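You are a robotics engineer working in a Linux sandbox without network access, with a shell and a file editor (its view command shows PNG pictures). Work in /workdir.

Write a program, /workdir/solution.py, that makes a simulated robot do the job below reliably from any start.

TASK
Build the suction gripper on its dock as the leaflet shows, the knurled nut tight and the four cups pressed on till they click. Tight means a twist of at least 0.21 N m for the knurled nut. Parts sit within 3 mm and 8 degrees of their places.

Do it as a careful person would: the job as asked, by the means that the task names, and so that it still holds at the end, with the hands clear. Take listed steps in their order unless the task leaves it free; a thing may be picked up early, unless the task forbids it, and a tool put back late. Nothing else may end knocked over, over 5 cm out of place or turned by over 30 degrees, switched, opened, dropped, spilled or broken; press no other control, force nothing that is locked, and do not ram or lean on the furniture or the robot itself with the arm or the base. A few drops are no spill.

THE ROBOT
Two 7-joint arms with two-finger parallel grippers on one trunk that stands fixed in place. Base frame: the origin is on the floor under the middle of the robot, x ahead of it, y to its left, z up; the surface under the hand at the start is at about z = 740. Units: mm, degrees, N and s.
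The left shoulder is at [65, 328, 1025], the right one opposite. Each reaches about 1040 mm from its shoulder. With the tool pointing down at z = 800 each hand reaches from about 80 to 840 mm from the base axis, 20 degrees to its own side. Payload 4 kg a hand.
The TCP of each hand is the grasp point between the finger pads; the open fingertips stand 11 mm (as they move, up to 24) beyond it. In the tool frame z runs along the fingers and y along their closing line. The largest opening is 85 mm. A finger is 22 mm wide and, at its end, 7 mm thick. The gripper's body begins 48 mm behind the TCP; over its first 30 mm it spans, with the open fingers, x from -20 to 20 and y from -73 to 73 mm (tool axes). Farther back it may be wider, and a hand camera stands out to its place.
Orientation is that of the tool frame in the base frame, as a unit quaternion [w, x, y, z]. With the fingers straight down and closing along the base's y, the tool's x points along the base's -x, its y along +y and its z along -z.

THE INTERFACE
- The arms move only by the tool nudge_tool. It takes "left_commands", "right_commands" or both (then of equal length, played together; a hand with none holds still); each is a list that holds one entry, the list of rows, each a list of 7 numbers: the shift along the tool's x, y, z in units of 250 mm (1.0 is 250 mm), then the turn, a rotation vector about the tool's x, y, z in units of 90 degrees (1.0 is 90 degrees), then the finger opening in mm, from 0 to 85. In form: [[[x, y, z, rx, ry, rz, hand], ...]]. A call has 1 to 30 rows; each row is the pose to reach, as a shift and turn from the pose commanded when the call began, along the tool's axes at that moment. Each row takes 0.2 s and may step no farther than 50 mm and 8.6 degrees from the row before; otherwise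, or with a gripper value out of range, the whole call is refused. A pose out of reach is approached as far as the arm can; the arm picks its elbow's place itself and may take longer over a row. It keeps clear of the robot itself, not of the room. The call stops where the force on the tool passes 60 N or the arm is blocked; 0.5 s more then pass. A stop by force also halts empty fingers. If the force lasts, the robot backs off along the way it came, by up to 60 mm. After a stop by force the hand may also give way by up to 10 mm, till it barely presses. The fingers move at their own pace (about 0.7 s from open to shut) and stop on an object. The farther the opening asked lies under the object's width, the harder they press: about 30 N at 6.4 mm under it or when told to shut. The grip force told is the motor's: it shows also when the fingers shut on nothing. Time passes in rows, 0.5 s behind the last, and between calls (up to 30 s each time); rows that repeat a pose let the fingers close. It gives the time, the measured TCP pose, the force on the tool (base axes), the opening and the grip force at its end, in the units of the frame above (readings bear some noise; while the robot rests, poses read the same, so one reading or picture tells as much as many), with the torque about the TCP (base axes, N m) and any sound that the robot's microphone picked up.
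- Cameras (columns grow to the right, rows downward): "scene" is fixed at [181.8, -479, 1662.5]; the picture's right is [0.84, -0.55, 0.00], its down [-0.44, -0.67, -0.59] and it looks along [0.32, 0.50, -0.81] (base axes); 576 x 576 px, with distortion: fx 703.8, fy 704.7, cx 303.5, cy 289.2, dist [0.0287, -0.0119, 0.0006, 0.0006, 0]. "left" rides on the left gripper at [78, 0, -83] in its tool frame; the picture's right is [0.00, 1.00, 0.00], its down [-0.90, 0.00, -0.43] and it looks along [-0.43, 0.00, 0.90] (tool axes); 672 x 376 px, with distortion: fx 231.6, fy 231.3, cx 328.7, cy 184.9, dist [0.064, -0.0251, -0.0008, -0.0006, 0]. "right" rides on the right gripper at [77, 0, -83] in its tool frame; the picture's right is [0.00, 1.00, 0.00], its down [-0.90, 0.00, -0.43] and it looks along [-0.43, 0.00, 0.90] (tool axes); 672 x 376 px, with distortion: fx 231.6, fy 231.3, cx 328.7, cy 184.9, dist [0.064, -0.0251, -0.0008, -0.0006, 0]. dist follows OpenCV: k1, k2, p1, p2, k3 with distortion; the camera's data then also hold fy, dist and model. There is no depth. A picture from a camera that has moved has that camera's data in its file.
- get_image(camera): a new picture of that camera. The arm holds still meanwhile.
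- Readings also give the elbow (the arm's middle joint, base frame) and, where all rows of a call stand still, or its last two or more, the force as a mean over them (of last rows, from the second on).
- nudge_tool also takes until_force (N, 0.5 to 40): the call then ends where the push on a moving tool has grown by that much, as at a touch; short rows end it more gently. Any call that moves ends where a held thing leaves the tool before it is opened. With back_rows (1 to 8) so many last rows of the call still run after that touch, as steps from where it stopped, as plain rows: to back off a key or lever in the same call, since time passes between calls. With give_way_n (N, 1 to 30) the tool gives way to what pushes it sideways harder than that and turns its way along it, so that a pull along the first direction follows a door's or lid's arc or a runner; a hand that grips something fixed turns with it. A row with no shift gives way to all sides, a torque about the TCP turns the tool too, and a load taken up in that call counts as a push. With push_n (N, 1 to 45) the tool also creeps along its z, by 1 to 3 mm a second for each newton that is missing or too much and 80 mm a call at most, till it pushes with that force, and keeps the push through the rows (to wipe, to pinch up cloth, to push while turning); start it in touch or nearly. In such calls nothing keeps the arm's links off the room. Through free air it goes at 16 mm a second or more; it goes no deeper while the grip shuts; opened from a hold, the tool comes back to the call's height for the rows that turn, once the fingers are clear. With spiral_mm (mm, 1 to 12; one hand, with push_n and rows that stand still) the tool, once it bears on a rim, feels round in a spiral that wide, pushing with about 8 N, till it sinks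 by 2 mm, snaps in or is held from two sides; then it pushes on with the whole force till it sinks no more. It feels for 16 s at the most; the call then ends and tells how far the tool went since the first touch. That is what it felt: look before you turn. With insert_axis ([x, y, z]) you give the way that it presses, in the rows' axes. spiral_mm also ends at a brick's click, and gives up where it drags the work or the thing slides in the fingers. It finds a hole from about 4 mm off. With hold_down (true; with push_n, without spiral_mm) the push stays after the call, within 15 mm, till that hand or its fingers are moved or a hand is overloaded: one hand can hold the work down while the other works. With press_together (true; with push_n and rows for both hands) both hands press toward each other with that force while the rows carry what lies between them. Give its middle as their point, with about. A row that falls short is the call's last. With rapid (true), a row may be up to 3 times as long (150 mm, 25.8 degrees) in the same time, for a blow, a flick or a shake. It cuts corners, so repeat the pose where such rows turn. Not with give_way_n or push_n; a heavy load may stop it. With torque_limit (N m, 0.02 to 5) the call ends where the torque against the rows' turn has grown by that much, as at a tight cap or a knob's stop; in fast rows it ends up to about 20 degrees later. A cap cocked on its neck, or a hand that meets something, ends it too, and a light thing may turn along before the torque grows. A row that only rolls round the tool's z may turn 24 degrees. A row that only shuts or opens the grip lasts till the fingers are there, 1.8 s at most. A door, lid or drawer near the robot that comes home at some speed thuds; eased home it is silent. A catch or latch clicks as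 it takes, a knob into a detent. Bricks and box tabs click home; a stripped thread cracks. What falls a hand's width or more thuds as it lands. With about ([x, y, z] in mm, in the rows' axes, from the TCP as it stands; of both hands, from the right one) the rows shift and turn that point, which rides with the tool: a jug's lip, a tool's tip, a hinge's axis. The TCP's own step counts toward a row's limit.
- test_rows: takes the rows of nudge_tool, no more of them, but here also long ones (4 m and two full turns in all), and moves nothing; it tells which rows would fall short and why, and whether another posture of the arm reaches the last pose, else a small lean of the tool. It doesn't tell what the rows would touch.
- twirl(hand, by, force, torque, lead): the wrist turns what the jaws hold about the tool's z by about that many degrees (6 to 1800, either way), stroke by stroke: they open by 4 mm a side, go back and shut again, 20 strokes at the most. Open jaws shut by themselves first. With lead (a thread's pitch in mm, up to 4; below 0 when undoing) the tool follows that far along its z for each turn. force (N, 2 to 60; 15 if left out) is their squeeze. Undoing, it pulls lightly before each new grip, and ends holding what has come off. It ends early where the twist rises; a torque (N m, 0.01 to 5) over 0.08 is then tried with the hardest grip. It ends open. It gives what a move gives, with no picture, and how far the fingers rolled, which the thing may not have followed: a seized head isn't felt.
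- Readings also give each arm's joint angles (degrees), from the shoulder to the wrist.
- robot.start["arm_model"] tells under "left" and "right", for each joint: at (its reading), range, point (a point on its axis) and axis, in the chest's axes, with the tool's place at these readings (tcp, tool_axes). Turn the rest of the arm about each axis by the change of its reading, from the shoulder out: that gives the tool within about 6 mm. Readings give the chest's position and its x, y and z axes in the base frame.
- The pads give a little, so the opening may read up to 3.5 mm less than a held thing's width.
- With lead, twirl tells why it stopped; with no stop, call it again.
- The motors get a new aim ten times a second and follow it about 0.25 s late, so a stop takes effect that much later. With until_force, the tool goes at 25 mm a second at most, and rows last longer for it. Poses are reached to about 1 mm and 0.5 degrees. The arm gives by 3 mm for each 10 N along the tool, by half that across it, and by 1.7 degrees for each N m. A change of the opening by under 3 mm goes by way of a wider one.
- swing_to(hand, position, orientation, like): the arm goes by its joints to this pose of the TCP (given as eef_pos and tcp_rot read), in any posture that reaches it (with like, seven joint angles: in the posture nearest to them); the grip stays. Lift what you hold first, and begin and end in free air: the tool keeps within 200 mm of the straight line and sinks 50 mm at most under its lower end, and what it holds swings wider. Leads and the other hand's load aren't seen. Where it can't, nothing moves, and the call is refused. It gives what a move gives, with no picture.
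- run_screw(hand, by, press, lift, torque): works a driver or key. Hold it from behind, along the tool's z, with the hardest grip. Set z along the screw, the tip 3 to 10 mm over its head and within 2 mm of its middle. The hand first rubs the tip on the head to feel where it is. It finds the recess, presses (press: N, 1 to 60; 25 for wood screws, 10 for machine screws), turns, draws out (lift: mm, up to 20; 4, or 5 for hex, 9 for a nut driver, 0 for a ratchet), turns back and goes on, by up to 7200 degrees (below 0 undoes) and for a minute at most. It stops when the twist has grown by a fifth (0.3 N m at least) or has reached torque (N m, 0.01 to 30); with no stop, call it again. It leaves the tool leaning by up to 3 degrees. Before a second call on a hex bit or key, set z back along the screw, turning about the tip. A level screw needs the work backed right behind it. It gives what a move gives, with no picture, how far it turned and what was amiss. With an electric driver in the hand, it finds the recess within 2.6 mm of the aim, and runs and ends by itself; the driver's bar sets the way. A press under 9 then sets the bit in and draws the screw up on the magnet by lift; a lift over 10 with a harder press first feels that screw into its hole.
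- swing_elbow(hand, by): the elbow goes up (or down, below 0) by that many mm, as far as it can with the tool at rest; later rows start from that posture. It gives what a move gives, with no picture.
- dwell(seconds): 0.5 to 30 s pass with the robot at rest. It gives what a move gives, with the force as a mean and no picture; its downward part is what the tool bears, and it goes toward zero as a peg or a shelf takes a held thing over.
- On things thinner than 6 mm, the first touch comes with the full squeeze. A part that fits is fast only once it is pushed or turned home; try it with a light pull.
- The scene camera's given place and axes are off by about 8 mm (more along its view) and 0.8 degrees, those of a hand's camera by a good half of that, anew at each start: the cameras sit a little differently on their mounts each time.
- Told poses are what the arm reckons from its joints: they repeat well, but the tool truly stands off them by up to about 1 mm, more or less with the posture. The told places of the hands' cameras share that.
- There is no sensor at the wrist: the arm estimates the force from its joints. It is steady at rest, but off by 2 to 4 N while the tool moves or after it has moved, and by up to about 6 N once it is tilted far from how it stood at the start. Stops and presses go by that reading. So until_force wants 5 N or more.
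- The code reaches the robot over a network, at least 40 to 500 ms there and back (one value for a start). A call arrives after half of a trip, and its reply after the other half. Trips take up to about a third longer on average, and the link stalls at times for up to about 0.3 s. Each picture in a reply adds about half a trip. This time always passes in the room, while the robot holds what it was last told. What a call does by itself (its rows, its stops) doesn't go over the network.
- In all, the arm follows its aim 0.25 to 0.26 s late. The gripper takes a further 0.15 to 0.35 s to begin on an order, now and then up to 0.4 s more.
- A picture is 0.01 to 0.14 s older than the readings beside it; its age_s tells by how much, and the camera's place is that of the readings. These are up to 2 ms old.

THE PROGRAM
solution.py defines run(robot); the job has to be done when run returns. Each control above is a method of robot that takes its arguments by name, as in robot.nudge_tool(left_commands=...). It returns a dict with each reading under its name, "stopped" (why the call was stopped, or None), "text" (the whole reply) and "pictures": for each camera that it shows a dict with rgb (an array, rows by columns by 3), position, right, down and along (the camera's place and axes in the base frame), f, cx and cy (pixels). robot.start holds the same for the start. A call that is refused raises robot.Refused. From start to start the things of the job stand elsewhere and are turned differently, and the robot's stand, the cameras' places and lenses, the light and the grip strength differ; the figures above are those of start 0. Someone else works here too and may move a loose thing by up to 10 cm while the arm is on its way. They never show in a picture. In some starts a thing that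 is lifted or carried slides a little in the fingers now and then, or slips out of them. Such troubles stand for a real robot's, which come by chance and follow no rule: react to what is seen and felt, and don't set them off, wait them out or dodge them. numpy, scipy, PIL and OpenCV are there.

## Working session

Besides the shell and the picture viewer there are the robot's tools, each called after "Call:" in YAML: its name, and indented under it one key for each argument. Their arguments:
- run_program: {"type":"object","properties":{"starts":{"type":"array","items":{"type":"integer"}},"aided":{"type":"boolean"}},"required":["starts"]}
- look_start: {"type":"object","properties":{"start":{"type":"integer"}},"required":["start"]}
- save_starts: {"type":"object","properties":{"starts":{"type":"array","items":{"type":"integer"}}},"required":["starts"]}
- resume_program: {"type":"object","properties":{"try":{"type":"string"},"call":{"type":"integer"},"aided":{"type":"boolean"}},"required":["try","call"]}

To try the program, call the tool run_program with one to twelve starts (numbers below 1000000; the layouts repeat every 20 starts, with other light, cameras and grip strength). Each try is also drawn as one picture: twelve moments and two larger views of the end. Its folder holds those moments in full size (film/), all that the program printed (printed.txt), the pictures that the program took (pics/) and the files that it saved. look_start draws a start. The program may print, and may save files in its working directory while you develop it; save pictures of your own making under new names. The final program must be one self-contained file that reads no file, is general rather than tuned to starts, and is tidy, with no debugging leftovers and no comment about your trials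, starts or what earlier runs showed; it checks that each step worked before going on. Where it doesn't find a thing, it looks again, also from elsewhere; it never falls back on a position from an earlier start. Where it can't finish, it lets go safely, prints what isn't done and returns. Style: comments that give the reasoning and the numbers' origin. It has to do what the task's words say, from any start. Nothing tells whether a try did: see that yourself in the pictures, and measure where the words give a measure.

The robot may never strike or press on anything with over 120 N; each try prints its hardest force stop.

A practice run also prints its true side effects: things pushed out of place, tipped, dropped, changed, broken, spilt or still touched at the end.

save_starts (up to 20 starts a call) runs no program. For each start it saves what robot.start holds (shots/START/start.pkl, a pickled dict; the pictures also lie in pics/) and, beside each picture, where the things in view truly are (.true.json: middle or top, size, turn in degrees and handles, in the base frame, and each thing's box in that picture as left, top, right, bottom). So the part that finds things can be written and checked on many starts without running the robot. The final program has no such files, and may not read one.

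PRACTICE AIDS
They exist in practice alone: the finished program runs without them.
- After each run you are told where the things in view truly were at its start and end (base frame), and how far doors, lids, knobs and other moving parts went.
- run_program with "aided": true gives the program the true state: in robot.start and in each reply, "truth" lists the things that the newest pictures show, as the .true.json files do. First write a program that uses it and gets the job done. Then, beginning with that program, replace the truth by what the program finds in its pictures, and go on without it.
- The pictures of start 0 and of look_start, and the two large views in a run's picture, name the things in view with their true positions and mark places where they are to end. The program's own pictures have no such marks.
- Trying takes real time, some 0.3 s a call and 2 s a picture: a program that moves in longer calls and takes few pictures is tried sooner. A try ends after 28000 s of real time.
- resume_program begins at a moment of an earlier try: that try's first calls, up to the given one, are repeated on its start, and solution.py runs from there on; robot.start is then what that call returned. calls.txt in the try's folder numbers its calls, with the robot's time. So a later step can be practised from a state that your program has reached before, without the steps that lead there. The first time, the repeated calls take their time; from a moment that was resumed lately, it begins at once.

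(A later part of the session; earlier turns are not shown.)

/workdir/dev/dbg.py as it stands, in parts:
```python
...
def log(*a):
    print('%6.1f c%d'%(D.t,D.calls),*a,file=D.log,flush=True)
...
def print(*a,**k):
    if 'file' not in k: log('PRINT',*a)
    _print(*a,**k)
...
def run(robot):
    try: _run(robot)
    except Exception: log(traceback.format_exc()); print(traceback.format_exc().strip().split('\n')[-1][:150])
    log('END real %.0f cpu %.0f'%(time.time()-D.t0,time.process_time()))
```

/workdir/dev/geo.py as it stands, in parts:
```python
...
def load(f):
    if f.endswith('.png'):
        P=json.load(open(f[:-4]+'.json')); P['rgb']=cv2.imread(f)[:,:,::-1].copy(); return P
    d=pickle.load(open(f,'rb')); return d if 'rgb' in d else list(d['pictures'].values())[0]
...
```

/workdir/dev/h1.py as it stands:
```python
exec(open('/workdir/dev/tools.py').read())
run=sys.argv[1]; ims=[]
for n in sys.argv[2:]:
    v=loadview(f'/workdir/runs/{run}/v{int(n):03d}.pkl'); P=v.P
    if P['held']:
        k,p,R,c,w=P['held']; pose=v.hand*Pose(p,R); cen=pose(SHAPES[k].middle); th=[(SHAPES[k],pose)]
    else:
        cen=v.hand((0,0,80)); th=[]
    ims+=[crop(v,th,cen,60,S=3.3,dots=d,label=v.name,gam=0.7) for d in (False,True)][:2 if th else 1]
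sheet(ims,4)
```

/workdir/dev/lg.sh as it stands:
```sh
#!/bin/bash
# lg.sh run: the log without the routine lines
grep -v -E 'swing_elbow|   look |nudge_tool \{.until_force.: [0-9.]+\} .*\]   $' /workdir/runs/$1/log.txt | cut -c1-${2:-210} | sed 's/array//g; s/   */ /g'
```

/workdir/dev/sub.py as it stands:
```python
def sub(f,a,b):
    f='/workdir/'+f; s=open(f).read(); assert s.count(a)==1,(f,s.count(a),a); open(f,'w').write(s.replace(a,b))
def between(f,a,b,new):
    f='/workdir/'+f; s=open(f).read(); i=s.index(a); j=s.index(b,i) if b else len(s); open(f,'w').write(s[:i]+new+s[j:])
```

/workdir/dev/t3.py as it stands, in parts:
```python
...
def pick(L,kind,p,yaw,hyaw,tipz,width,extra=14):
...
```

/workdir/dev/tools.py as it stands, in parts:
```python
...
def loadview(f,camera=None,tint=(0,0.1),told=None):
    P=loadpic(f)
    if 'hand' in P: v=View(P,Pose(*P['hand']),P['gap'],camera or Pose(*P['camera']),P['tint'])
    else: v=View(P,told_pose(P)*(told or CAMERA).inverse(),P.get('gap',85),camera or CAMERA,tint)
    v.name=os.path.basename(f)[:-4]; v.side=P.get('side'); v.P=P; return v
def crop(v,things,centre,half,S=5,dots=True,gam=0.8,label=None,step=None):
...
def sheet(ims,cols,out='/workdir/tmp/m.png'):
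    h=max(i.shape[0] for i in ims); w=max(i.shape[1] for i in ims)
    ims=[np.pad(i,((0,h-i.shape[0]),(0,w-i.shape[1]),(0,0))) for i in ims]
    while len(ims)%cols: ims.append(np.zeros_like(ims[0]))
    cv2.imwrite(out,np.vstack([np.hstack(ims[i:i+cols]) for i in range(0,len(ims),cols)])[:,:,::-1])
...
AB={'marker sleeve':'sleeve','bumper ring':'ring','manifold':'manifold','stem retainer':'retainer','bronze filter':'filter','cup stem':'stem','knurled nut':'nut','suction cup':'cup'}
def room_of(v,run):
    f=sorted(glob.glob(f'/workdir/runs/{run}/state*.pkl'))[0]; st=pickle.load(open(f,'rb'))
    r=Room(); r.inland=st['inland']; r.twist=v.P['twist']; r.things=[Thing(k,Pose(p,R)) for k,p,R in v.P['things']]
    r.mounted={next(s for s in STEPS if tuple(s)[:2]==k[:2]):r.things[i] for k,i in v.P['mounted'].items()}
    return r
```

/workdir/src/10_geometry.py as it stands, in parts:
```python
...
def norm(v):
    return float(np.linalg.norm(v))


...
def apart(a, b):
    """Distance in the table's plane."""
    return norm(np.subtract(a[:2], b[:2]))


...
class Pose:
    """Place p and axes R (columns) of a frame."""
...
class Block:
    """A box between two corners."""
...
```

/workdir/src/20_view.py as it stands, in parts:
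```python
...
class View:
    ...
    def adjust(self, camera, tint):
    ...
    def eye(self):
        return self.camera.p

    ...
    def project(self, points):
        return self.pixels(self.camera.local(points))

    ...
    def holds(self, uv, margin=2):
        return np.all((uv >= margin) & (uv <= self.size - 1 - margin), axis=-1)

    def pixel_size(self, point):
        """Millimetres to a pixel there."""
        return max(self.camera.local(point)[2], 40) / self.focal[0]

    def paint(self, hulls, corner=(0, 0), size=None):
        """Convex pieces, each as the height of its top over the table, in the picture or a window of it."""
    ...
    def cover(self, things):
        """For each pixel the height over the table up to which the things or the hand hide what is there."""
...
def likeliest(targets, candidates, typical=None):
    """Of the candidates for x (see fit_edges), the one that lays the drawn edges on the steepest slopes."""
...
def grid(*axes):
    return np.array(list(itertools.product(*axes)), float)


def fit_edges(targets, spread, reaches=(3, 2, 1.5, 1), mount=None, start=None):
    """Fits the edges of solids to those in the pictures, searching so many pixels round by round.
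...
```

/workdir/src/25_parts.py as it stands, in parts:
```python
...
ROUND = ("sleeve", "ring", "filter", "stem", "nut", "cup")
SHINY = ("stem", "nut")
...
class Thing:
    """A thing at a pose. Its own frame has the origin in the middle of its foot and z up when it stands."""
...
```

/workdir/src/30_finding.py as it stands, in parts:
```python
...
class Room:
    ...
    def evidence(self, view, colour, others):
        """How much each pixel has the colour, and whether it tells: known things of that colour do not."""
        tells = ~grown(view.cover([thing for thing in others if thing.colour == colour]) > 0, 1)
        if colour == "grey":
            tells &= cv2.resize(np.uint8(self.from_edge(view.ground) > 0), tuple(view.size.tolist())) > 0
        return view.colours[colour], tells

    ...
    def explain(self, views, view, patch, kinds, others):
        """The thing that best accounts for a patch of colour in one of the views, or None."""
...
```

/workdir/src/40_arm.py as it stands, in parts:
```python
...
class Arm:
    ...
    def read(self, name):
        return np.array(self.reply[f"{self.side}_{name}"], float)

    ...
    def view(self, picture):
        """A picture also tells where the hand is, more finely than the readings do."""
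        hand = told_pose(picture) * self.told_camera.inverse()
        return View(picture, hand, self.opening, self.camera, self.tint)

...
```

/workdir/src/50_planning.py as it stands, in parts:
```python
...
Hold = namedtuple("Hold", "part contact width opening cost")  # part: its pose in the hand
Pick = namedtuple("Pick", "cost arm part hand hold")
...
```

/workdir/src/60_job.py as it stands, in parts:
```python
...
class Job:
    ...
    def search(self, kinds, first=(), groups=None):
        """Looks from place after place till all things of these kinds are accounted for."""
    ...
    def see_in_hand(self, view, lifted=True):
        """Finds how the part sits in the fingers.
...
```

```bash
cd /workdir; cat > dev/odd.sh <<'E'
#!/bin/bash
# odd.sh run...: the unusual lines
for r in "$@"; do echo "== $r"; /workdir/dev/lg.sh $r 175 | grep -E 'PRINT|heard.: .[^s]|FAILED|NOT HOME|SEARCH|END|GONE|UNTW|short|Error|PLAN.*\] t[0-9]+ \+|moved ([1-9][0-9]+|[6-9])\.|new|in hand ([3-9]|inf|[1-9][0-9])|seat None|left the tool'; done
E
chmod +x dev/odd.sh; dev/odd.sh 015_start1 015_start6;  dev/lg.sh 015_start6 170 | grep -A9 CHECK | grep -E 'HOME|CHECK' | head -24
```

```text
== 015_start1
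 86.1 c25 PLAN r filter [615.7 -84.3 757.9] t90 c4.5/4.8 y-57 l-9 w16 tip16.1 -> [400. 100.] t90 +0.0 y-20 l-9 (2.9s)
 107.5 c27 PLAN r filter [617.5 -86.4 759. ] t0 c3.7/3.9 y-50 l-9 w16 tip5.3 -> [400. 100.] t0 +0.0 y-40 l-9 (3.7s)
 113.3 c29 PLAN r filter [617.3 -86.1 759. ] t0 c3.6/3.8 y-50 l-9 w16 tip5.3 -> [400. 100.] t0 +0.0 y-40 l-9 (0.9s)
 135.2 c39 PLAN r filter [651.7 -43.1 749. ] t0 c3.7/3.7 y0 l0 w16 tip3.0 -> [ 425. -250.] t0 +0.0 y0 l0 (2.4s)
 143.3 c41 PLAN r filter [652.6 -42.2 749. ] t0 c2.9/2.9 y0 l0 w16 tip3.0 -> [ 425. -250.] t0 +0.0 y0 l0 (0.8s)
 855.4 c279 LOWER FAILED cup off [-0.33 -0.2 14.56]
 856.8 c281 in hand 3.2 [-0. -0.1 0.3 1.4 -0. ] 0.46 [ 0.8 -0.1 2.2 -9.4 0. ] 0.55 TRUE [534.0, -51.0, 928.0] tilt 2 err [1.6 0.6 3.1]
 899.9 c303 PLAN r cup [ 466.4 -408.7 757.8] t180 c4.9/6.0 y-110 l-45 w36 tip24.4 -> [475. 125.] t82 +0.0 y-20 l53 (3.4s)
 914.7 c307 PLAN r cup [ 464.8 -409.9 757.8] t180 c4.2/5.3 y-110 l-45 w36 tip24.4 -> [475. 125.] t82 +0.0 y-20 l53 (0.4s)
 939.8 c318 PLAN l cup [475.1 123.1 757.9] t82 c5.5/6.4 y-21 l-27 w41 tip26.4 -> [500. 175.] t0 +0.0 y-120 l55 (1.8s)
 952.9 c321 PLAN l cup [478.2 122.3 757.9] t82 c4.7/5.6 y-21 l-27 w41 tip26.4 -> [500. 175.] t0 +0.0 y-120 l55 (0.0s)
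1026.4 c352 PRINT The gripper is built.
1026.4 c352 END real 1404 cpu 152
== 015_start6
 92.6 c25 SEARCH ['stem']
 125.3 c34 now stem [423.3 122.4 749.5] tilt 102.3 yaw 19.8 m1.34 moved 107.2 TRUE [425.0, 117.0, 750.0] tilt 103 err [-1.7 5.4 -0.5]
 196.4 c65 PLAN r stem [391.9 20.4 765. ] t0 c0.7/0.7 y0 l0 w14 tip17.0 -> [350. 25.] t0 +0.0 y0 l0 (13.0s)
 217.8 c68 PLAN r stem [392.4 19.9 765. ] t0 c0.2/0.2 y0 l0 w14 tip17.0 -> [350. 25.] t0 +0.0 y0 l0 (0.8s)
 234.7 c78 PLAN r stem [349.1 24.6 765. ] t0 c0.2/0.2 y0 l0 w14 tip17.0 -> [325. -25.] t0 +0.0 y0 l0 (2.7s)
 239.7 c80 PLAN r stem [349.4 24.5 765. ] t0 c0.2/0.7 y0 l0 w14 tip17.0 -> [350. 225.] t0 +0.0 y0 l0 (0.6s)
 257.5 c90 GONE stem [423.3 122.4 749.5] tilt 102.3 yaw 19.8 m1.34 TRUE [425.0, 117.0, 750.0] tilt 103 err [-1.7 5.4 -0.5]
 257.5 c90 SEARCH ['stem']
 278.9 c101 now stem [423.2 123. 749.5] tilt 101.8 yaw 20.4 m1.25 moved 125.7 TRUE [425.0, 117.0, 750.0] tilt 103 err [-1.8 6. -0.5]
 278.9 c101 PLAN l stem [350.3 225.3 765. ] t0 c0.7/0.7 y0 l0 w14 tip17.0 -> [375. 275.] t0 +0.0 y0 l0 (3.7s)
 291.9 c105 GONE stem [423.2 123. 749.5] tilt 101.8 yaw 20.4 m1.25 TRUE [425.0, 117.0, 750.0] tilt 103 err [-1.8 6. -0.5]
 296.7 c107 now stem [429.7 110.9 749.6] tilt 101.0 yaw 23.6 m1.11 moved 139.0 TRUE [425.0, 117.0, 750.0] tilt 103 err [ 4.7 -6.1 -0.4]
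 296.7 c107 PLAN l stem [350.8 224.8 765. ] t0 c0.7/0.7 y-20 l0 w14 tip17.0 -> [375. 275.] t0 +0.0 y-20 l0 (1.7s)
 303.8 c110 PLAN l stem [349.6 224.9 765. ] t0 c0.2/0.2 y-20 l0 w14 tip17.0 -> [375. 275.] t0 +0.0 y-20 l0 (0.7s)
 322.1 c121 PLAN l filter [415.7 136.7 749. ] t0 c1.7/1.7 y-70 l0 w16 tip3.0 -> [350. 25.] t0 +0.0 y-60 l0 (4.5s)
 332.0 c124 now stem [425.6 117. 750.7] tilt 106.2 yaw -157.2 m0.85 moved 7.4 TRUE [425.0, 117.0, 750.0] tilt 103 err [0.6 0. 0.7]
 332.0 c124 GONE stem [429.7 110.9 749.6] tilt 101.0 yaw 23.6 m1.11 TRUE [425.0, 117.0, 750.0] tilt 103 err [ 4.7 -6.1 -0.4]
 332.0 c124 PLAN l filter [415.7 137. 749. ] t0 c2.5/2.5 y-60 l0 w16 tip3.0 -> [350. 25.] t0 +0.0 y-60 l0 (0.9s)
 350.6 c134 PLAN l stem [424.3 115.9 750.2] t105 c1.7/1.9 y-156 l0 w23 tip14.6 -> [400. 525.] t105 +0.0 y100 l0 (4.1s)
 360.8 c137 PLAN l stem [425.5 118.2 750.9] t107 c0.9/1.2 y-158 l0 w23 tip15.2 -> [400. 525.] t107 +0.0 y100 l-0 (2.8s)
 534.0 c217 now filter [ 736.4 -159.8 749. ] tilt 0.0 yaw -0.0 m1.55 moved 96.9 TRUE [736.0, -160.0, 749.0] tilt 0 err [0.4 0.2 0. ]
 534.0 c217 GONE filter [689.2 -75.2 749. ] tilt 0.0 yaw 0.0 m1.54 TRUE [736.0, -160.0, 749.0] tilt 0 err [-46.8 84.8 0. ]
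 534.0 c217 PRINT Trying again: the filter is not in the fingers as planned.
 546.7 c222 PLAN r filter [ 736. -159.8 749. ] t0 c1.5/1.5 y0 l3 w16 tip4.0 -> [375. 50.] t0 +0.0 y0 l3 (3.0s)
 552.2 c224 PLAN r filter [ 736.2 -159.9 749. ] t0 c1.4/1.4 y0 l3 w16 tip4.0 -> [375. 50.] t0 +0.0 y0 l3 (1.2s)
 694.2 c297 PLAN l stem [397.8 524.3 752.6] t112 c6.9/6.9 y-74 l57 w14 tip27.6 -> [450. 575.] t0 +0.0 y-80 l-55 (3.5s)
 710.2 c302 PLAN l stem [395.9 525.2 751.2] t107 c4.8/5.9 y101 l-51 w23 tip9.2 -> [450. 575.] t0 +2.9 y140 l56 (0.0s)
 720.3 c306 PLAN l stem [398.2 526.3 749.8] t104 c4.6/5.6 y103 l-45 w23 tip10.5 -> [450. 575.] t0 +2.0 y140 l59 (1.0s)
1156.8 c432 PRINT The gripper is built.
1156.8 c432 END real 1544 cpu 196
 534.0 c217 CHECK
 538.8 c220 HOME filter [0.46 0. ] TRUE [484.0, 151.0, 841.0] tilt 0 err [ 1.2 -0. 0. ]
 538.8 c220 HOME filter [0.4 0. ] TRUE [537.0, 203.0, 841.0] tilt 0 err [ 0.2 -0. 0. ]
 538.8 c220 HOME filter [0.31 0. ] TRUE [589.0, 150.0, 841.0] tilt 0 err [0.1 1. 0. ]
 593.4 c247 CHECK
 598.4 c250 HOME filter [0.39 0. ] TRUE [537.0, 99.0, 841.0] tilt 0 err [-0.1 -0. 0. ]
 598.4 c250 HOME filter [0.47 0. ] TRUE [484.0, 151.0, 841.0] tilt 0 err [ 0.8 -0. 0. ]
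 598.4 c250 HOME filter [0.39 0. ] TRUE [537.0, 203.0, 841.0] tilt 0 err [-0.2 -0. 0. ]
 598.4 c250 HOME filter [0.32 0. ] TRUE [589.0, 150.0, 841.0] tilt 0 err [-0.2 1. 0. ]
 770.2 c330 CHECK
 773.6 c332 HOME stem [ 0.57 -0.28 -1.73 0.74] TRUE [537.0, 98.0, 876.0] tilt 0 err [0.7 0.3 0.5]
 773.6 c332 HOME stem [ 0.3 -0.59 2.24 0.71] TRUE [485.0, 150.0, 876.0] tilt 0 err [ 0.1 -0.1 0.5]
 773.6 c332 HOME stem [ 0.4 0.36 -1.69 0.65] TRUE [536.0, 202.0, 876.0] tilt 0 err [0.8 0.2 0.5]
 773.6 c332 HOME stem [-1.2 -0.33 1.85 0.71] TRUE [588.0, 151.0, 876.0] tilt 0 err [ 1.2 -0.4 0.5]
1140.3 c426 CHECK
1147.3 c429 HOME cup [-0.55 0.18 0.94 0.63] TRUE [537.0, 98.0, 908.0] tilt 0 err [ 0.2 -0.1 -0.2]
1147.3 c429 HOME cup [ 0.07 -0.66 2.75 0.68] TRUE [485.0, 150.0, 908.0] tilt 0 err [ 0. -0.3 -0.2]
1147.3 c429 HOME cup [-0.78 -1.01 1.92 0.59] TRUE [536.0, 202.0, 908.0] tilt 0 err [ 0.9 -0.1 -0.2]
1147.3 c429 HOME cup [-0.23 0.23 -0.23 0.5 ] 
```

```bash
cd /workdir && grep -E ' c2(7[3-9]|8[0-7]) ' runs/015_start1/log.txt | cut -c1-200 | sed 's/array//g; s/   */ /g'; grep -E ' c(34|90|101|105|107|124|134|137) ' runs/015_start6/log.txt | grep look
```

```text
 847.7 c274 look v080 right [530.95 -48.9 958.13] gap 39.6
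 847.7 c274 in hand 2.3 [ 1.2 0.1 1.1 2.1 -0. ] 0.41 [ 0.7 -0. 4.6 -5.9 -0. ] 0.49 TRUE [533.0, -50.0, 927.0] tilt 1 err [ 1.7 -0.2 3.6]
 847.7 c274 seat (([534.7, -48.9, 889.1]), ([ 0.9, 0.2, -0.9]), 'yaw 89.7 twist -0.7') s0.58
 851.6 c276 nudge_tool {'until_force': 8.0} [530.3 -46.6 949.3] F [-0.1 1. 1.7] gap 39.6 j [ 43 32 10 82 5 59 -57] stopped in row 4 (right hand): FELT 
 854.5 c278 nudge_tool {'until_force': 14.0} [530.4 -46.7 949. ] F [1.7 1.9 1.2] gap 39.6 j [ 43 32 10 83 5 58 -57] stopped in row 6 (right hand): FELT 
 855.4 c279 LOWER FAILED cup off [-0.33 -0.2 14.56]
 856.8 c281 look v081 right [531.58 -49.18 958.91] gap 39.6
 856.8 c281 in hand 3.2 [-0. -0.1 0.3 1.4 -0. ] 0.46 [ 0.8 -0.1 2.2 -9.4 0. ] 0.55 TRUE [534.0, -51.0, 928.0] tilt 2 err [1.6 0.6 3.1]
 856.8 c281 seat (([534.7, -49.1, 889.1]), ([-0.1, -0.5, -0.9]), 'yaw 89.7 twist -0.5') s0.56
 861.3 c283 nudge_tool {'until_force': 8.0} [531.9 -47.9 938.8] F [4.4 1.1 0.2] gap 39.6 j [ 42 33 10 83 5 57 -56] {'heard': 'snap'} stopped in row 8 (right hand): FELT 
 862.3 c284 lower cup off [ 2.25 -0.5 3.53]
 865.8 c287 look v082 right [ 530.63 -46.66 1008.77] gap 50.4
 865.8 c287 seat (([534.8, -49.1, 889.4]), ([ 0. , -0.1, -0.6]), 'yaw 89.8 twist -0.3') s0.63
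 865.8 c287 HOME cup [0.92 0.39 1.82 0.8 ] TRUE [536.0, -50.0, 908.0] tilt 0 err [-1.1 0.9 -0.2]
 865.8 c287 ==== STEP 15 ('cup', 2, 150, 162) real 1176
 865.8 c287 PLAN l cup [728.6 15.3 757.8] t0 c3.0/3.6 y0 l12 w41 tip22.0 -> port 2 +0.0 y0 l12 (0.3s)
 125.3 c34    look v013 right [430.42  -0.62 932.81] gap 85.1
 257.5 c90    look v029 right [350.17 225.17 852.41] gap 24.9
 278.9 c101    look v033 right [430.78  -0.43 932.93] gap 85.1
 291.9 c105    look v034 left [349.7  225.84 851.39] gap 85.1
 296.7 c107    look v035 left [326.69 181.7  932.86] gap 85.1
 332.0 c124    look v040 left [415.87 137.31 837.28] gap 85.1
 350.6 c134    look v043 left [348.1   29.27 838.14] gap 25.6
 360.8 c137    look v044 left [436.71 121.03 838.  ] gap 84.7
```

```bash
cd /workdir && dev/lg.sh 015_start1 190 | grep -E ' c2(6[4-9]|7[0-3]) ' | grep -E 'PLAN|in hand|now'; python3 dev/h1.py 015_start1 79 80 81
```

```text
 826.4 c265 PLAN r cup [ 781.8 -230.2 757.8] t0 c3.1/3.3 y-20 l12 w41 tip22.0 -> port 1 +0.0 y-20 l12 (0.6s)
 831.4 c267 now cup [ 782.2 -232. 757.8] tilt 0.0 yaw -0.0 m1.65 moved 1.8 TRUE [782.0, -234.0, 758.0] tilt 0 err [ 0.2 2. -0.2]
 831.4 c267 PLAN r cup [ 782.2 -232. 757.8] t0 c2.3/2.5 y-20 l12 w41 tip22.0 -> port 1 +0.0 y-20 l12 (0.3s)
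 840.5 c271 in hand 0.5 [ 0.4 -0.1 -0.1 -0.3 0. ] 0.43 [ 0.8 -0.2 -0.3 -1.4 -0. ] 0.41 TRUE [782.0, -233.0, 758.0] tilt 0 err [ 0.5 0.7 -0.2]
```

View /workdir/tmp/m.png

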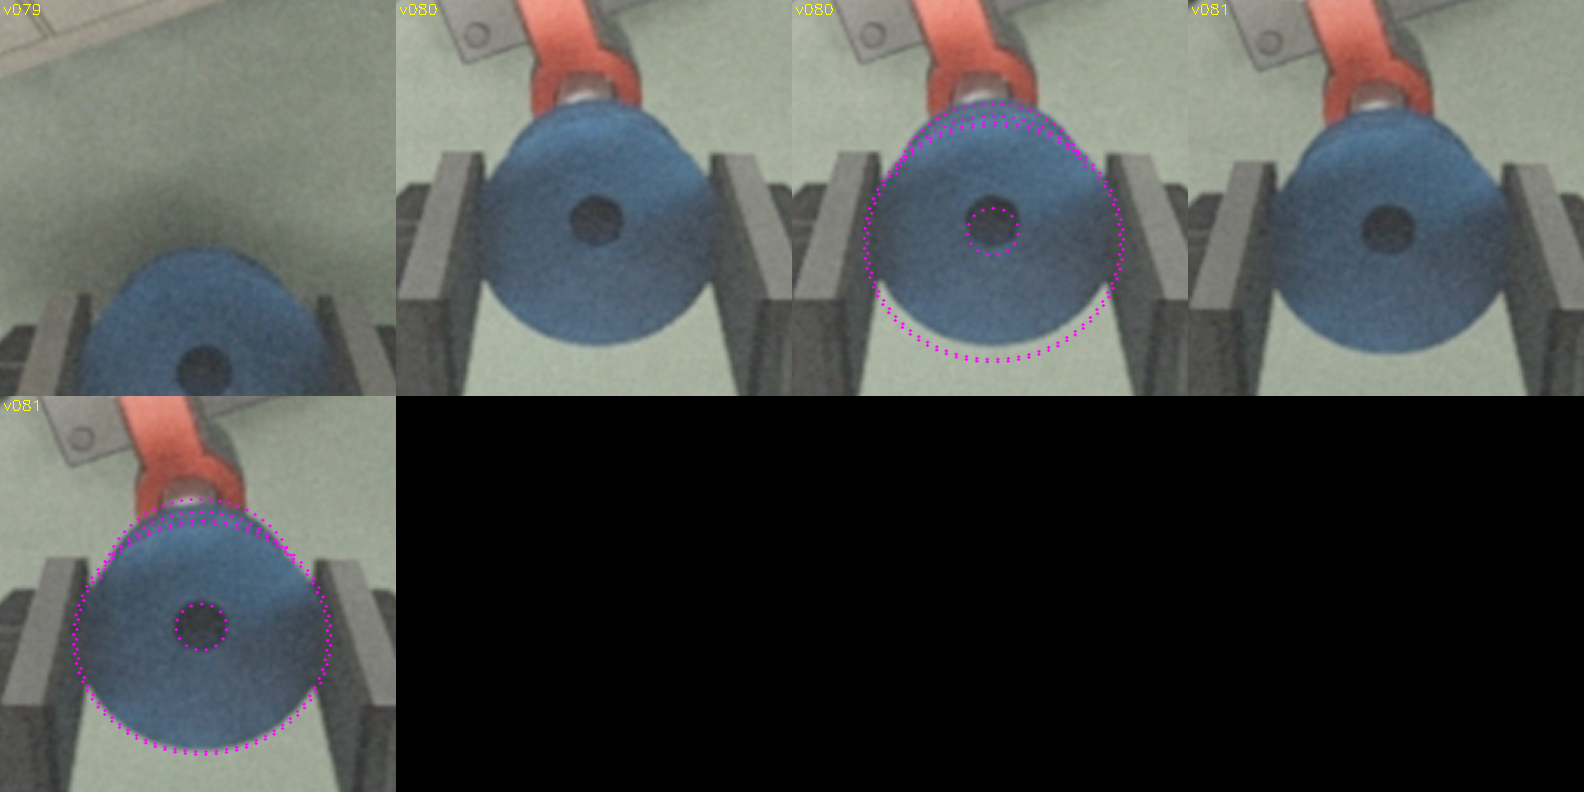

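```bash
cd /workdir && cat > tmp/t2.py <<'E'
import re,glob,numpy as np
for f in sorted(glob.glob('/workdir/runs/01[2-9]*/log.txt')+glob.glob('/workdir/runs/02*/log.txt')):
    last=''
    for l in open(f):
        if 'look v' in l: last=l.split()[3]
        if 'PLAN' in l: k=l.split()[4] if len(l.split())>4 else ''
        m=re.search(r'in hand (\S+) .*err \[(.*)\]',l)
        if m:
            e=np.array(m[2].split(),float)
            if abs(e[2])>1.8 or np.hypot(*e[:2])>3.2 or float(m[1])>2: print(f[14:26],last,k,re.sub(' +',' ',l.strip())[:170])
E
python3 tmp/t2.py
```

```text
012_start0/l v079 cup 818.8 c272 in hand 0.7 [ 0.3 -0.1 -0.3 -0.1 -0. ] 0.61 [ 0.3 -0.1 -0.4 -0. -0. ] 0.61 TRUE [575.0, -290.0, 758.0] tilt 0 err [-95.3 3.1 0. ]
012_start0/l v080 cup 824.2 c274 in hand 0.7 [ 0. 0. 0. -0.5 0. ] 0.62 [-0. 0. 0.1 -0.6 0. ] 0.61 TRUE [487.0, 203.0, 908.0] tilt 0 err [-52.9 -50.8 25. ]
012_start1/l v010 filter 84.5 c26 in hand 5.5 [-0. 0.1 0.2 0.5 0. ] 0.56 [-0.2 0.2 0.3 0.4 0. ] 0.55 TRUE [620.0, -84.0, 759.0] tilt 0 err [-2.4 1.6 -0.2]
012_start1/l v012 filter 101.6 c34 in hand 5.6 [0.1 0.1 0.3 0.3 0. ] 0.61 [-0.1 0.1 0.4 0.3 0. ] 0.60 TRUE [621.0, -83.0, 759.0] tilt 0 err [-1.9 2.1 -0.3]
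012_start1/l v014 filter 117.7 c42 in hand 5.3 [-0.1 0. 0.2 0.3 0. ] 0.67 [-0.2 0. 0.3 0.4 0. ] 0.67 TRUE [623.0, -80.0, 759.0] tilt 1 err [-2.5 1.4 -0.2]
012_start1/l v017 filter 148.2 c55 in hand 5.8 [0.2 0.1 0.5 0.4 0. ] 0.58 [0.3 0.1 0.5 0.3 0. ] 0.58 TRUE [624.0, -77.0, 759.0] tilt 1 err [-2.2 1.7 -0.5]
012_start1/l v019 filter 165.0 c63 in hand 5.9 [0.3 0. 0.5 0.3 0. ] 0.67 [0.4 0. 0.4 0.3 0. ] 0.65 TRUE [626.0, -74.0, 759.0] tilt 0 err [-2.4 1.9 -0.5]
012_start1/l v041 sleeve 456.9 c129 in hand 2.6 [-0.2 -0.2 1. -1.1 0. ] 0.51 [-0.4 -0.2 1.2 -1. 0. ] 0.53 TRUE [453.0, -37.0, 763.0] tilt 0 err [-2.4 0.7 -1. ]
012_start1/l v042 sleeve 460.9 c131 in hand 2.8 [ 0.6 -0. 0.1 -1.2 0. ] 0.55 [ 0.8 0. -0. -1.4 0. ] 0.56 TRUE [571.0, -51.0, 937.0] tilt 0 err [-1.7 0.8 -1.2]
012_start1/l v043 sleeve 468.2 c136 in hand 2.4 [-0.4 0.6 -0.6 0.6 -0. ] 0.42 [ 0.6 0.3 -0.6 -6. -0. ] 0.53 TRUE [571.0, -52.0, 938.0] tilt 3 err [-2.4 0.8 -1.1]
012_start1/l v044 sleeve 498.0 c142 in hand 4.0 [ 0.1 0. -0.3 -2.6 -0. ] 0.40 [ 0.4 -0.1 -0.7 -4.1 -0. ] 0.45 TRUE [572.0, -51.0, 940.0] tilt 8 err [-3.2 -0.5 -2.4]
012_start1/l v045 sleeve 500.3 c144 in hand 0.7 [ 0.1 -0.1 -0.1 -1. -0. ] 0.44 [-0. -0.1 0.1 -1. -0. ] 0.45 TRUE [566.0, -48.0, 939.0] tilt 12 err [-3.2 -0.7 -2.3]
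012_start1/l v048 ring 548.2 c158 in hand 1.1 [-0.9 -0. 1.3 -0.2 0. ] 0.45 [-1. -0.1 1.6 -0.4 0. ] 0.45 TRUE [513.0, 180.0, 750.0] tilt 0 err [-1.5 -0.6 -2. ]
012_start1/l v050 ring 562.8 c165 in hand 2.0 [-0.7 0.1 -0.5 0.5 -0. ] 0.07 [ 0.3 -0.1 2. 9.1 -0. ] 0.11 TRUE [575.0, -48.0, 928.0] tilt 69 err [-8.2 -0.5 -4.7]
012_start1/l v051 ring 590.6 c171 in hand 4.1 [-0.3 -0. -0.2 0.4 -0. ] 0.08 [ 0.2 -0.6 2.4 9.8 0. ] 0.15 TRUE [580.0, -43.0, 924.0] tilt 67 err [-5.6 0.4 -7.8]
012_start1/l v052 ring 593.1 c173 in hand 0.1 [ 0. 0. -0.1 0.1 0. ] 0.11 [ 0. 0. -0.1 0. 0. ] 0.11 TRUE [577.0, -49.0, 929.0] tilt 56 err [-7.8 -1.4 -6.4]
012_start1/l v053 ring 619.1 c179 in hand 7.7 [-0.1 -0.1 -0.1 -0.3 -0. ] 0.11 [ 0.6 -0.4 -6.5 11.5 -0. ] 0.18 TRUE [508.0, 225.0, 791.0] tilt 56 err [-5.3 0.7 -0.6]
012_start1/l v054 ring 621.1 c181 in hand 0.3 [ 0.3 -0.1 -0. 0.2 -0. ] 0.18 [ 0.1 0.1 -5.7 9.7 0. ] 0.21 TRUE [504.0, 225.0, 785.0] tilt 45 err [-4.1 0.5 0.4]
012_start1/l v058 ring 644.0 c193 in hand 2.1 [-0.7 -0.1 0.3 0.9 0. ] 0.43 [-0.7 -0.1 0.3 0.9 0. ] 0.42 TRUE [570.0, -49.0, 924.0] tilt 0 err [-2.4 -1. -1.8]
012_start1/l v059 ring 653.2 c198 in hand 2.3 [ 0.8 0.1 0.5 -1.7 -0. ] 0.06 [-0.2 0. -1.3 16. 0. ] 0.09 TRUE [570.0, -48.0, 929.0] tilt 49 err [-2.2 -0.4 -6.3]
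012_start1/l v070 manifold 784.9 c244 in hand 2.4 [ 0.1 0. 2.4 -0.1 -0.1] 0.39 [ 0. 0. 2.5 -0. -0. ] 0.39 TRUE [552.0, 350.0, 788.0] tilt 0 err [-1.8 -0.9 -1.1]
012_start1/l v086 filter 910.4 c299 in hand 4.3 [ 1.6 0. 0.7 -0.3 0. ] 0.39 [-0.4 0. 4.4 -0.1 0. ] 0.76 TRUE [535.0, -51.0, 876.0] tilt 0 err [-1.9 0.9 -0.4]
012_start1/l v095 stem 966.2 c327 in hand 0.6 [-0.1 -0.1 0. -0.1 0. ] 0.45 [-0.1 -0.1 0. -0.1 0. ] 0.47 TRUE [640.0, -51.0, 896.0] tilt 1 err [-2.5 2.4 -0.7]
012_start1/l v106 stem 1046.5 c365 in hand 0.9 [ 0.3 -0.1 0.2 -0.2 -0. ] 0.36 [ 0.3 -0.1 0.2 0. 0. ] 0.37 TRUE [758.0, -310.0, 765.0] tilt 0 err [-2.1 2.9 -0.2]
012_start1/l v132 cup 1449.4 c460 in hand 1.1 [ 0.3 0.1 -1. -0.6 0. ] 0.55 [ 0.3 0.1 -1.1 -0.9 0. ] 0.55 TRUE [535.0, -49.0, 908.0] tilt 0 err [ -68.7 -358.5 -149.3]
012_start1/l v135 cup 1490.8 c473 in hand 0.7 [-0.7 0. 0.2 0.4 0. ] 0.47 [-0.7 -0. 0.2 0.3 0. ] 0.47 TRUE [587.0, 2.0, 908.0] tilt 0 err [ -60. 114.5 -150.4]
012_start1/l v136 cup 1496.7 c475 in hand 2.1 [-0. -0. 0.9 1.4 0. ] 0.47 [ 0.1 -0. 0.7 2.5 -0. ] 0.47 TRUE [587.0, 2.0, 908.0] tilt 0 err [ -86.9 149. -117.8]
012_start1/l v139 cup 1521.8 c485 in hand 1.4 [ 0.1 -0.1 0.3 0.7 0. ] 0.44 [ 0.4 -0. 0.3 0.6 -0. ] 0.43 TRUE [587.0, 2.0, 908.0] tilt 0 err [ -88.9 148.2 -150.6]
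012_start1/l v140 cup 1526.9 c487 in hand 1.5 [ 0.2 -0.1 -0.1 -0.1 0. ] 0.47 [ 0.1 -0.1 -0.2 0. 0. ] 0.46 TRUE [587.0, 2.0, 908.0] tilt 0 err [-137.8 97.2 -116.4]
012_start1/l v143 cup 1549.9 c497 in hand 0.3 [-0.1 -0.2 -0.1 -0.5 -0. ] 0.41 [-0.1 -0.2 -0.2 -0.6 -0. ] 0.41 TRUE [587.0, 2.0, 908.0] tilt 0 err [-137.6 97.4 -150.1]
012_start1/l v144 cup 1557.2 c499 in hand 0.3 [-0. -0.1 -0.2 0.5 0. ] 0.48 [-0. -0.1 -0.2 0.6 0. ] 0.49 TRUE [535.0, -49.0, 908.0] tilt 0 err [ 49.9 -51.1 23.7]
012_start2/l v011 sleeve 90.2 c28 in hand 2.3 [-0. -0.1 0.2 -0.3 -0. ] 0.53 [-0.1 -0.1 0.3 -0.4 -0. ] 0.55 TRUE [487.0, -50.0, 938.0] tilt 0 err [-1. 1.8 -1.2]
012_start2/l v015 ring 128.1 c43 in hand 2.5 [-0.6 -0.1 0.2 1.2 0. ] 0.54 [-0.6 -0.1 0.3 1.3 0. ] 0.54 TRUE [485.0, -48.0, 925.0] tilt 1 err [-0.4 0.8 -1.3]
012_start2/l v055 cup 621.9 c181 in hand 0.3 [-0. 0. -0. -0.2 -0. ] 0.59 [-0. 0. -0. -0.2 -0. ] 0.59 TRUE [495.0, -420.0, 772.0] tilt 0 err [ 30.9 157.8 -0.2]
012_start2/l v056 cup 627.9 c183 in hand 0.4 [ 0.1 0. -0. -0.3 -0. ] 0.57 [ 0.1 0. -0.1 -0.4 -0. ] 0.57 TRUE [605.0, 8.0, 758.0] tilt 0 err [-204.8 117.2 35.8]
012_start4/l v010 sleeve 80.1 c26 in hand 2.4 [-0.3 0.1 1.3 -1.2 -0. ] 0.49 [-0.5 0.1 1.6 -1.2 -0. ] 0.51 TRUE [663.0, -53.0, 763.0] tilt 0 err [-0.3 1.6 -1.3]
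012_start4/l v011 sleeve 83.9 c28 in hand 2.5 [ 0.4 0.1 0.1 -0.8 -0. ] 0.58 [ 0.5 0.1 0. -0.8 -0. ] 0.58 TRUE [536.0, 1.0, 938.0] tilt 0 err [-0.3 1.3 -1.1]
012_start4/l v051 stem 392.8 c169 in hand 2.4 [-0.3 -0.4 0.4 -2.2 -0. ] 0.27 [-0.4 -0.6 1.2 -6. -0. ] 0.29 TRUE [722.0, -381.0, 750.0] tilt 103 err [-0.4 1.2 0.5]
012_start4/l v052 stem 400.4 c172 in hand 3.6 [-0.1 0.1 0.2 -1.6 0. ] 0.22 [ 0.4 0.6 8.7 -21.9 0. ] 0.23 TRUE [475.0, 224.0, 784.0] tilt 103 err [-0.9 0.6 0.6]
012_start4/l v088 cup 845.1 c297 in hand 1.0 [-1.7 0. -0.1 -0.2 0. ] 0.34 [-2.4 0. -0. -0.6 0. ] 0.35 TRUE [485.0, 2.0, 908.0] tilt 0 err [ -64.4 -356.2 -150.1]
012_start4/l v089 cup 856.4 c300 in hand 2.8 [ 0.4 -0.1 1.6 0.9 0. ] 0.55 [ 0.8 -0.1 2.3 0.9 0. ] 0.56 TRUE [539.0, 52.0, 908.0] tilt 0 err [ -38.1 149.5 -117.4]
012_start4/l v092 cup 884.6 c312 in hand 0.5 [ 0.1 -0. 0.2 -0.3 0. ] 0.31 [ 0.5 -0. 0.2 -0.5 0. ] 0.33 TRUE [539.0, 52.0, 908.0] tilt 0 err [ -36.3 147.5 -150.2]
012_start4/l v093 cup 890.3 c314 in hand 0.5 [ 0.1 0.2 -0.1 0.5 -0. ] 0.34 [ 0.1 0.1 -0.1 0.8 -0. ] 0.35 TRUE [539.0, 52.0, 908.0] tilt 0 err [ -13.9 198.8 -116.4]
012_start4/l v096 cup 910.1 c324 in hand 0.4 [ 0.2 -0.2 -0.1 -0.1 0. ] 0.35 [ 0.2 -0.2 -0.2 -0.2 0. ] 0.35 TRUE [539.0, 52.0, 908.0] tilt 0 err [ -13.6 198.8 -150.1]
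012_start4/l v097 cup 915.0 c326 in hand 0.6 [-0.1 0. 0.1 -0.3 0. ] 0.44 [-0.1 0. 0.1 -0.3 0. ] 0.44 TRUE [589.0, -2.0, 908.0] tilt 0 err [-53.9 -47.7 25. ]
013_start1/l v021 sleeve 167.5 c57 in hand 2.2 [-0.1 0.2 0.5 -1.6 0. ] 0.50 [ 0.5 0.1 0.5 -2.6 0. ] 0.54 TRUE [586.0, -49.0, 938.0] tilt 0 err [-0.4 0.7 -1.4]
013_start1/l v025 ring 207.5 c73 in hand 2.3 [-0.7 -0.1 0.4 1. 0. ] 0.42 [-0.8 -0.1 0.4 1.1 0. ] 0.42 TRUE [585.0, -49.0, 924.0] tilt 0 err [ 0.3 0.4 -1.6]
013_start1/l v029 manifold 245.8 c88 in hand 4.7 [ 0.3 -0.2 1.6 -0.9 0. ] 0.16 [ 0. -0. 3.4 -0. -0.1] 0.41 TRUE [586.0, -49.0, 929.0] tilt 0 err [ 0.5 -0.2 -1.1]
013_start2/l v012 sleeve 116.2 c32 in hand 2.1 [-0.3 0.3 1. -1.3 -0. ] 0.48 [-0.4 0.2 1.2 -1.4 -0. ] 0.48 TRUE [433.0, 136.0, 763.0] tilt 0 err [ 0.1 -0.1 -1. ]
013_start2/l v013 sleeve 120.5 c34 in hand 2.6 [ 0.3 -0.1 0.2 -0.9 0. ] 0.59 [ 0.3 -0.1 0.2 -1. 0. ] 0.60 TRUE [486.0, -50.0, 938.0] tilt 0 err [ 0.2 0.1 -0.8]
013_start2/l v017 ring 158.3 c49 in hand 1.9 [-0.2 -0. 0.3 0. -0. ] 0.50 [-0.3 -0. 0.4 -0. -0. ] 0.50 TRUE [489.0, -49.0, 924.0] tilt 0 err [-0.3 -0.5 -2.1]
015_start1/l v025 ring 217.8 c72 in hand 1.7 [-0.7 -0.1 1.3 0.1 0. ] 0.41 [-1. -0.2 1.7 -0.2 0. ] 0.41 TRUE [513.0, 179.0, 750.0] tilt 0 err [ 0.3 0.3 -2. ]
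015_start1/l v026 ring 224.0 c75 in hand 2.3 [-0.7 -0.1 0.3 0.7 0. ] 0.42 [-0.7 -0.1 0.4 0.8 0. ] 0.41 TRUE [586.0, -48.0, 925.0] tilt 1 err [-0.6 -0.1 -2.1]
015_start1/l v080 cup 847.7 c274 in hand 2.3 [ 1.2 0.1 1.1 2.1 -0. ] 0.41 [ 0.7 -0. 4.6 -5.9 -0. ] 0.49 TRUE [533.0, -50.0, 927.0] tilt 1 err [ 1.7 -0.2 3.6]
015_start1/l v081 cup 856.8 c281 in hand 3.2 [-0. -0.1 0.3 1.4 -0. ] 0.46 [ 0.8 -0.1 2.2 -9.4 0. ] 0.55 TRUE [534.0, -51.0, 928.0] tilt 2 err [1.6 0.6 3.1]
015_start6/l v091 stem 728.5 c310 in hand 1.4 [-0.1 0.1 0.6 1.7 0. ] 0.45 [-3. 0.2 0.9 1.1 0. ] 0.47 TRUE [398.0, 523.0, 750.0] tilt 103 err [ 0.4 3.3 -0.5]
```

```bash
cd /workdir && cat > tmp/e4.py <<'E'
exec(open('/workdir/dev/sub.py').read())
J='src/60_job.py'
between(J,'''        spread = np.array([0.7, 0.4, 0.5, 1.2''','''        if not lifted:
            self.plainness''','''        spread = np.array([0.7, 0.4, 0.5, 1.2, 1e-3 if self.pick.part.kind in ROUND else 1])

        def fit_from(acrosses, downs, tips, spread):
            starts = grid(acrosses, [0], downs, tips, [0])
            start = likeliest(targets, starts, np.mean(tips) * np.eye(5)[3])
            return fit_edges(targets, spread, (3, 2, 2, 1.5, 1), start=start)

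        # One picture tells across from down but poorly, so only what can have happened is tried, the simplest
        # first. On the table the part may stand off to a side. In the air it may sink, or tip if it is knocked.
        x, support = fit_edges(targets, spread)
        self.note = [x, support]
        if lifted:
            rivals = [(fit_from([0], np.arange(-3, 14, 0.5), [0], spread * [0.4, 1, 2, 0.3, 1]), 0.04)]
            rivals += [(fit_from([0], np.arange(-6, 14), tip + np.arange(-15, 16, 3), 1.5 * spread), 0.15)
                       for tip in ([0] if max(support, rivals[0][0][1]) > 0.8 * self.plainness else range(-90, 91, 30))]
        else:
            rivals = [(fit_from(np.arange(-15, 15.1, 0.75), [0], [0], 1.5 * spread), 0.15)]
        self.note += rivals[0][0]
        x, support = max([((x, support), 0), *rivals], key=lambda entry: entry[0][1] - entry[1])[0]
''')
E
python3 tmp/e4.py; cat > dev/inhand.py <<'E'
exec(open('/workdir/dev/tools.py').read())
import types
for run in sys.argv[1:]:
  for f in sorted(glob.glob(f'/workdir/runs/{run}/v*.pkl')):
    if not pickle.load(open(f,'rb'))['held']: continue
    v=loadview(f); k,p,R,c,w=v.P['held']; j=Job.__new__(Job); j.held=Pose(p,R); j.plainness=0.5
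    j.pick=Pick(0,None,Thing(k,j.held),None,Hold(j.held,c,w,0,0))
    r=j.see_in_hand(v); t=Thing(k,v.hand*j.held)
    u=min([u for u in v.P['truth'] if AB.get(u['name'])==k],key=lambda u:norm(np.array(u['centre'])-t.middle),default=None)
    e=t.middle-u['centre'] if u else np.full(3,99.)
    if r>1.2 or j.note[3]>j.note[1]+0.03 or 2.2<abs(e[2])<20: print(run,v.name,k,'%.1f'%r,j.note[0].round(1),'%.2f'%j.note[1],j.note[2].round(1),'%.2f'%j.note[3],'err',e.round(1) if norm(e)<30 else '','tilt %.0f/%s'%(t.pose.tilt,u and u['tilt']))
E
export OMP_NUM_THREADS=1; (python3 dev/inhand.py 015_start1 013_start5 013_start2 012_start4 > tmp/a.txt & python3 dev/inhand.py 013_start1 015_start6 013_start3 > tmp/b.txt; wait); cat tmp/a.txt tmp/b.txt | sed 's/  */ /g'
```

```text
015_start1 v080 cup 4.0 [ 1.2 0.1 1.1 2.1 -0. ] 0.41 [-0.1 0. 4. -0. 0. ] 0.60 err [-0.1 0.5 0.7] tilt 0/1
015_start1 v081 cup 0.9 [-0. -0.1 0.3 1.4 -0. ] 0.46 [-0.2 -0.1 1. 0. -0. ] 0.46 err [1.6 0.6 3.1] tilt 3/2
015_start1 v089 cup 1.2 [ 0. -0. 1.1 -0.2 -0. ] 0.58 [ 0.1 0. 1.7 -0.2 -0. ] 0.61 err tilt 82/0
015_start1 v093 cup 0.4 [-0.1 0. 0.1 0.4 0. ] 0.34 [ 0.1 -0.1 0.4 0.1 0. ] 0.39 err tilt 1/0
013_start2 v055 stem 1.5 [ 1. -0.1 0.4 0.9 -0. ] 0.51 [ 0.1 -0. 0.8 0.1 0. ] 0.42 err [ 0.1 -0.4 -0.4] tilt 1/0
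012_start4 v053 stem 2.5 [ 0.2 0. 0.5 -0.6 -0. ] 0.25 [-0.3 0.4 2.4 -0. -0. ] 0.34 err [-0.8 0.1 -1.8] tilt 103/95
012_start4 v089 cup 1.5 [ 0.3 -0. 1.3 0.6 0. ] 0.53 [ 0.3 -0.1 1.9 0. 0. ] 0.54 err tilt 81/0
013_start1 v021 sleeve 1.3 [-0.1 0.2 0.5 -1.6 0. ] 0.50 [-0.3 0.2 0.4 -0.7 0. ] 0.44 err [-0.4 0.7 -1.4] tilt 2/0
013_start1 v029 manifold 3.4 [ 0.3 -0.2 1.6 -0.9 0. ] 0.16 [ 0. -0. 3.4 0. -0. ] 0.40 err [ 0.5 -0.2 -1.1] tilt 0/0
013_start1 v100 cup 1.4 [-0. -0.1 0.1 2.4 0. ] 0.56 [-0.1 -0.2 0.6 0.2 -0. ] 0.47 err [-0.6 0.1 -0.3] tilt 1/3
013_start1 v101 cup 1.3 [-0.1 -0. -0.3 2.4 0. ] 0.53 [-0. -0.1 -0.1 0.3 -0. ] 0.44 err [-1.5 0.9 -0.5] tilt 2/4
```

```bash
cd /workdir && cat > dev/h7.py <<'E'
exec(open('/workdir/dev/tools.py').read())
# h7.py run x y z half views...: crops round a point, with the things as the next picture knows them
run=sys.argv[1]; c=np.array(sys.argv[2:5],float); half=int(sys.argv[5]); ims=[]
for n in map(int,sys.argv[6:]):
    v=loadview(f'/workdir/runs/{run}/v{n:03d}.pkl')
    try: N=pickle.load(open(f'/workdir/runs/{run}/v{n+1:03d}.pkl','rb'))
    except Exception: N=v.P
    th=[Thing(k,Pose(p,R)) for k,p,R in N['things']]
    ims+=[crop(v,[(u.solid,u.pose) for u in th if apart(u.middle,c)<90],c,half,S=150/half,label=v.name,gam=0.7,dots=d) for d in (False,True)]
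sheet(ims,4)
E
python3 dev/h7.py 015_start6 425 117 750 40 13 35 40 44
```

```text
(no output)
```

View /workdir/tmp/m.png

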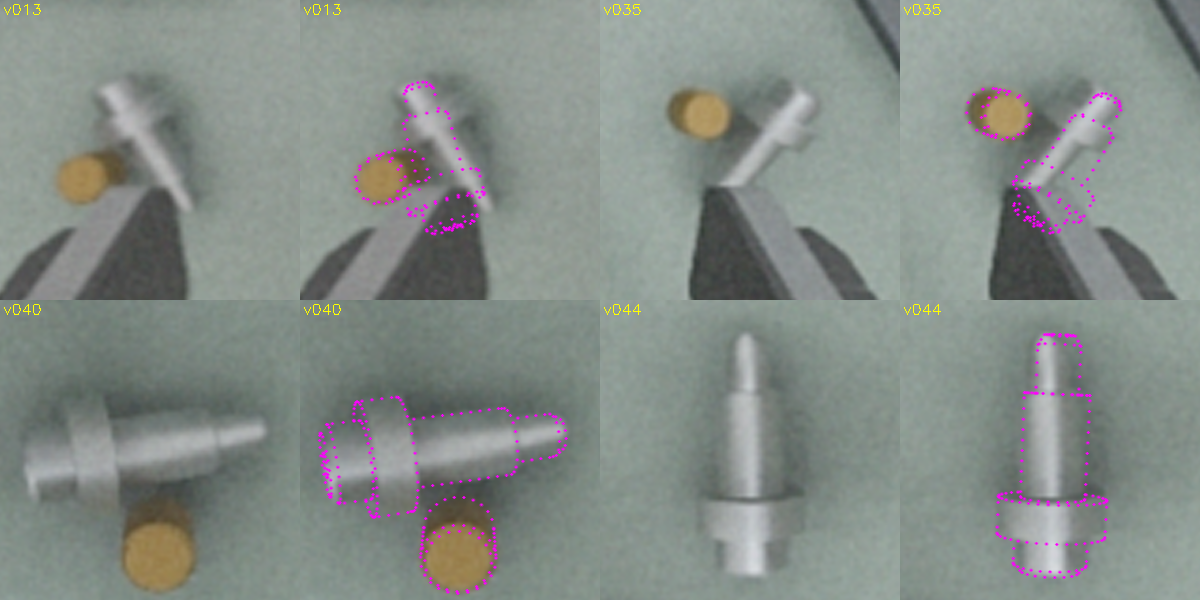

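```bash
cd /workdir && cat > dev/lying.py <<'E'
exec(open('/workdir/dev/tools.py').read())
K=float(sys.argv[1]); _st=stencil
def stencil(view,thing):
    corner,inside,band=_st(view,thing)
    if thing.kind in SHINY and thing.lies and K<1:
        inside=view.paint([thing.pose(h*[K,K,1]) for h in thing.solid.hulls],corner,inside.shape[::-1])>0
    return corner,inside,band
for run,c,yaw,ns in (('015_start6',(425,117,750),-157,(1,4,9,10,13,29,33,34,35,40,43,44)),('013_start5',(486,-44,751),-90,(8,9,10,11,13,14,19)),('012_start4',(722,-380,750),None,(6,7,50))):
    st=pickle.load(open(sorted(glob.glob(f'/workdir/runs/{run}/state*.pkl'))[0],'rb')); c=np.array(c,float); out=[]
    for n in ns:
        v=loadview(f'/workdir/runs/{run}/v{n:03d}.pkl'); r=room_of(v,run)
        if n<11:
            a=st['arms'][v.side=='right']; v.adjust(Pose(*a['camera']),a['tint']); r.things=[Thing(k,Pose(*p)) for k,p,m in st['things']]
        r.things=[t for t in r.things if not(t.kind=='stem' and apart(t.middle,c)<25)]
        if not v.holds(v.project(c),10): continue
        am,tells=r.evidence(v,'grey',r.things); patch=(am>0.5)&tells&(v.cover(r.things)<=25)&(v.paint([Block(c-[28,28,10],c+[28,28,10]).corners])>0)
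        t=r.explain([v],v,patch,('sleeve','nut','stem'),r.things) if patch.sum()>5 else None
        out.append('v%d a%.0f '%(n,patch.sum()*v.pixel_size(c)**2)+('none' if not t else '%s e%.1f y%.0f t%.0f f%.2f m%.2f'%(t.kind,apart(t.middle,c),t.yaw,t.pose.tilt,t.filled,t.merit)))
    print(run,yaw,'\n  '+'\n  '.join(out))
E
export OMP_NUM_THREADS=1; python3 dev/lying.py 1 > tmp/a.txt & python3 dev/lying.py 0.6 > tmp/b.txt; wait; paste tmp/a.txt tmp/b.txt | column -t -s$'\t'
```

```text
bash: column: command not found
```

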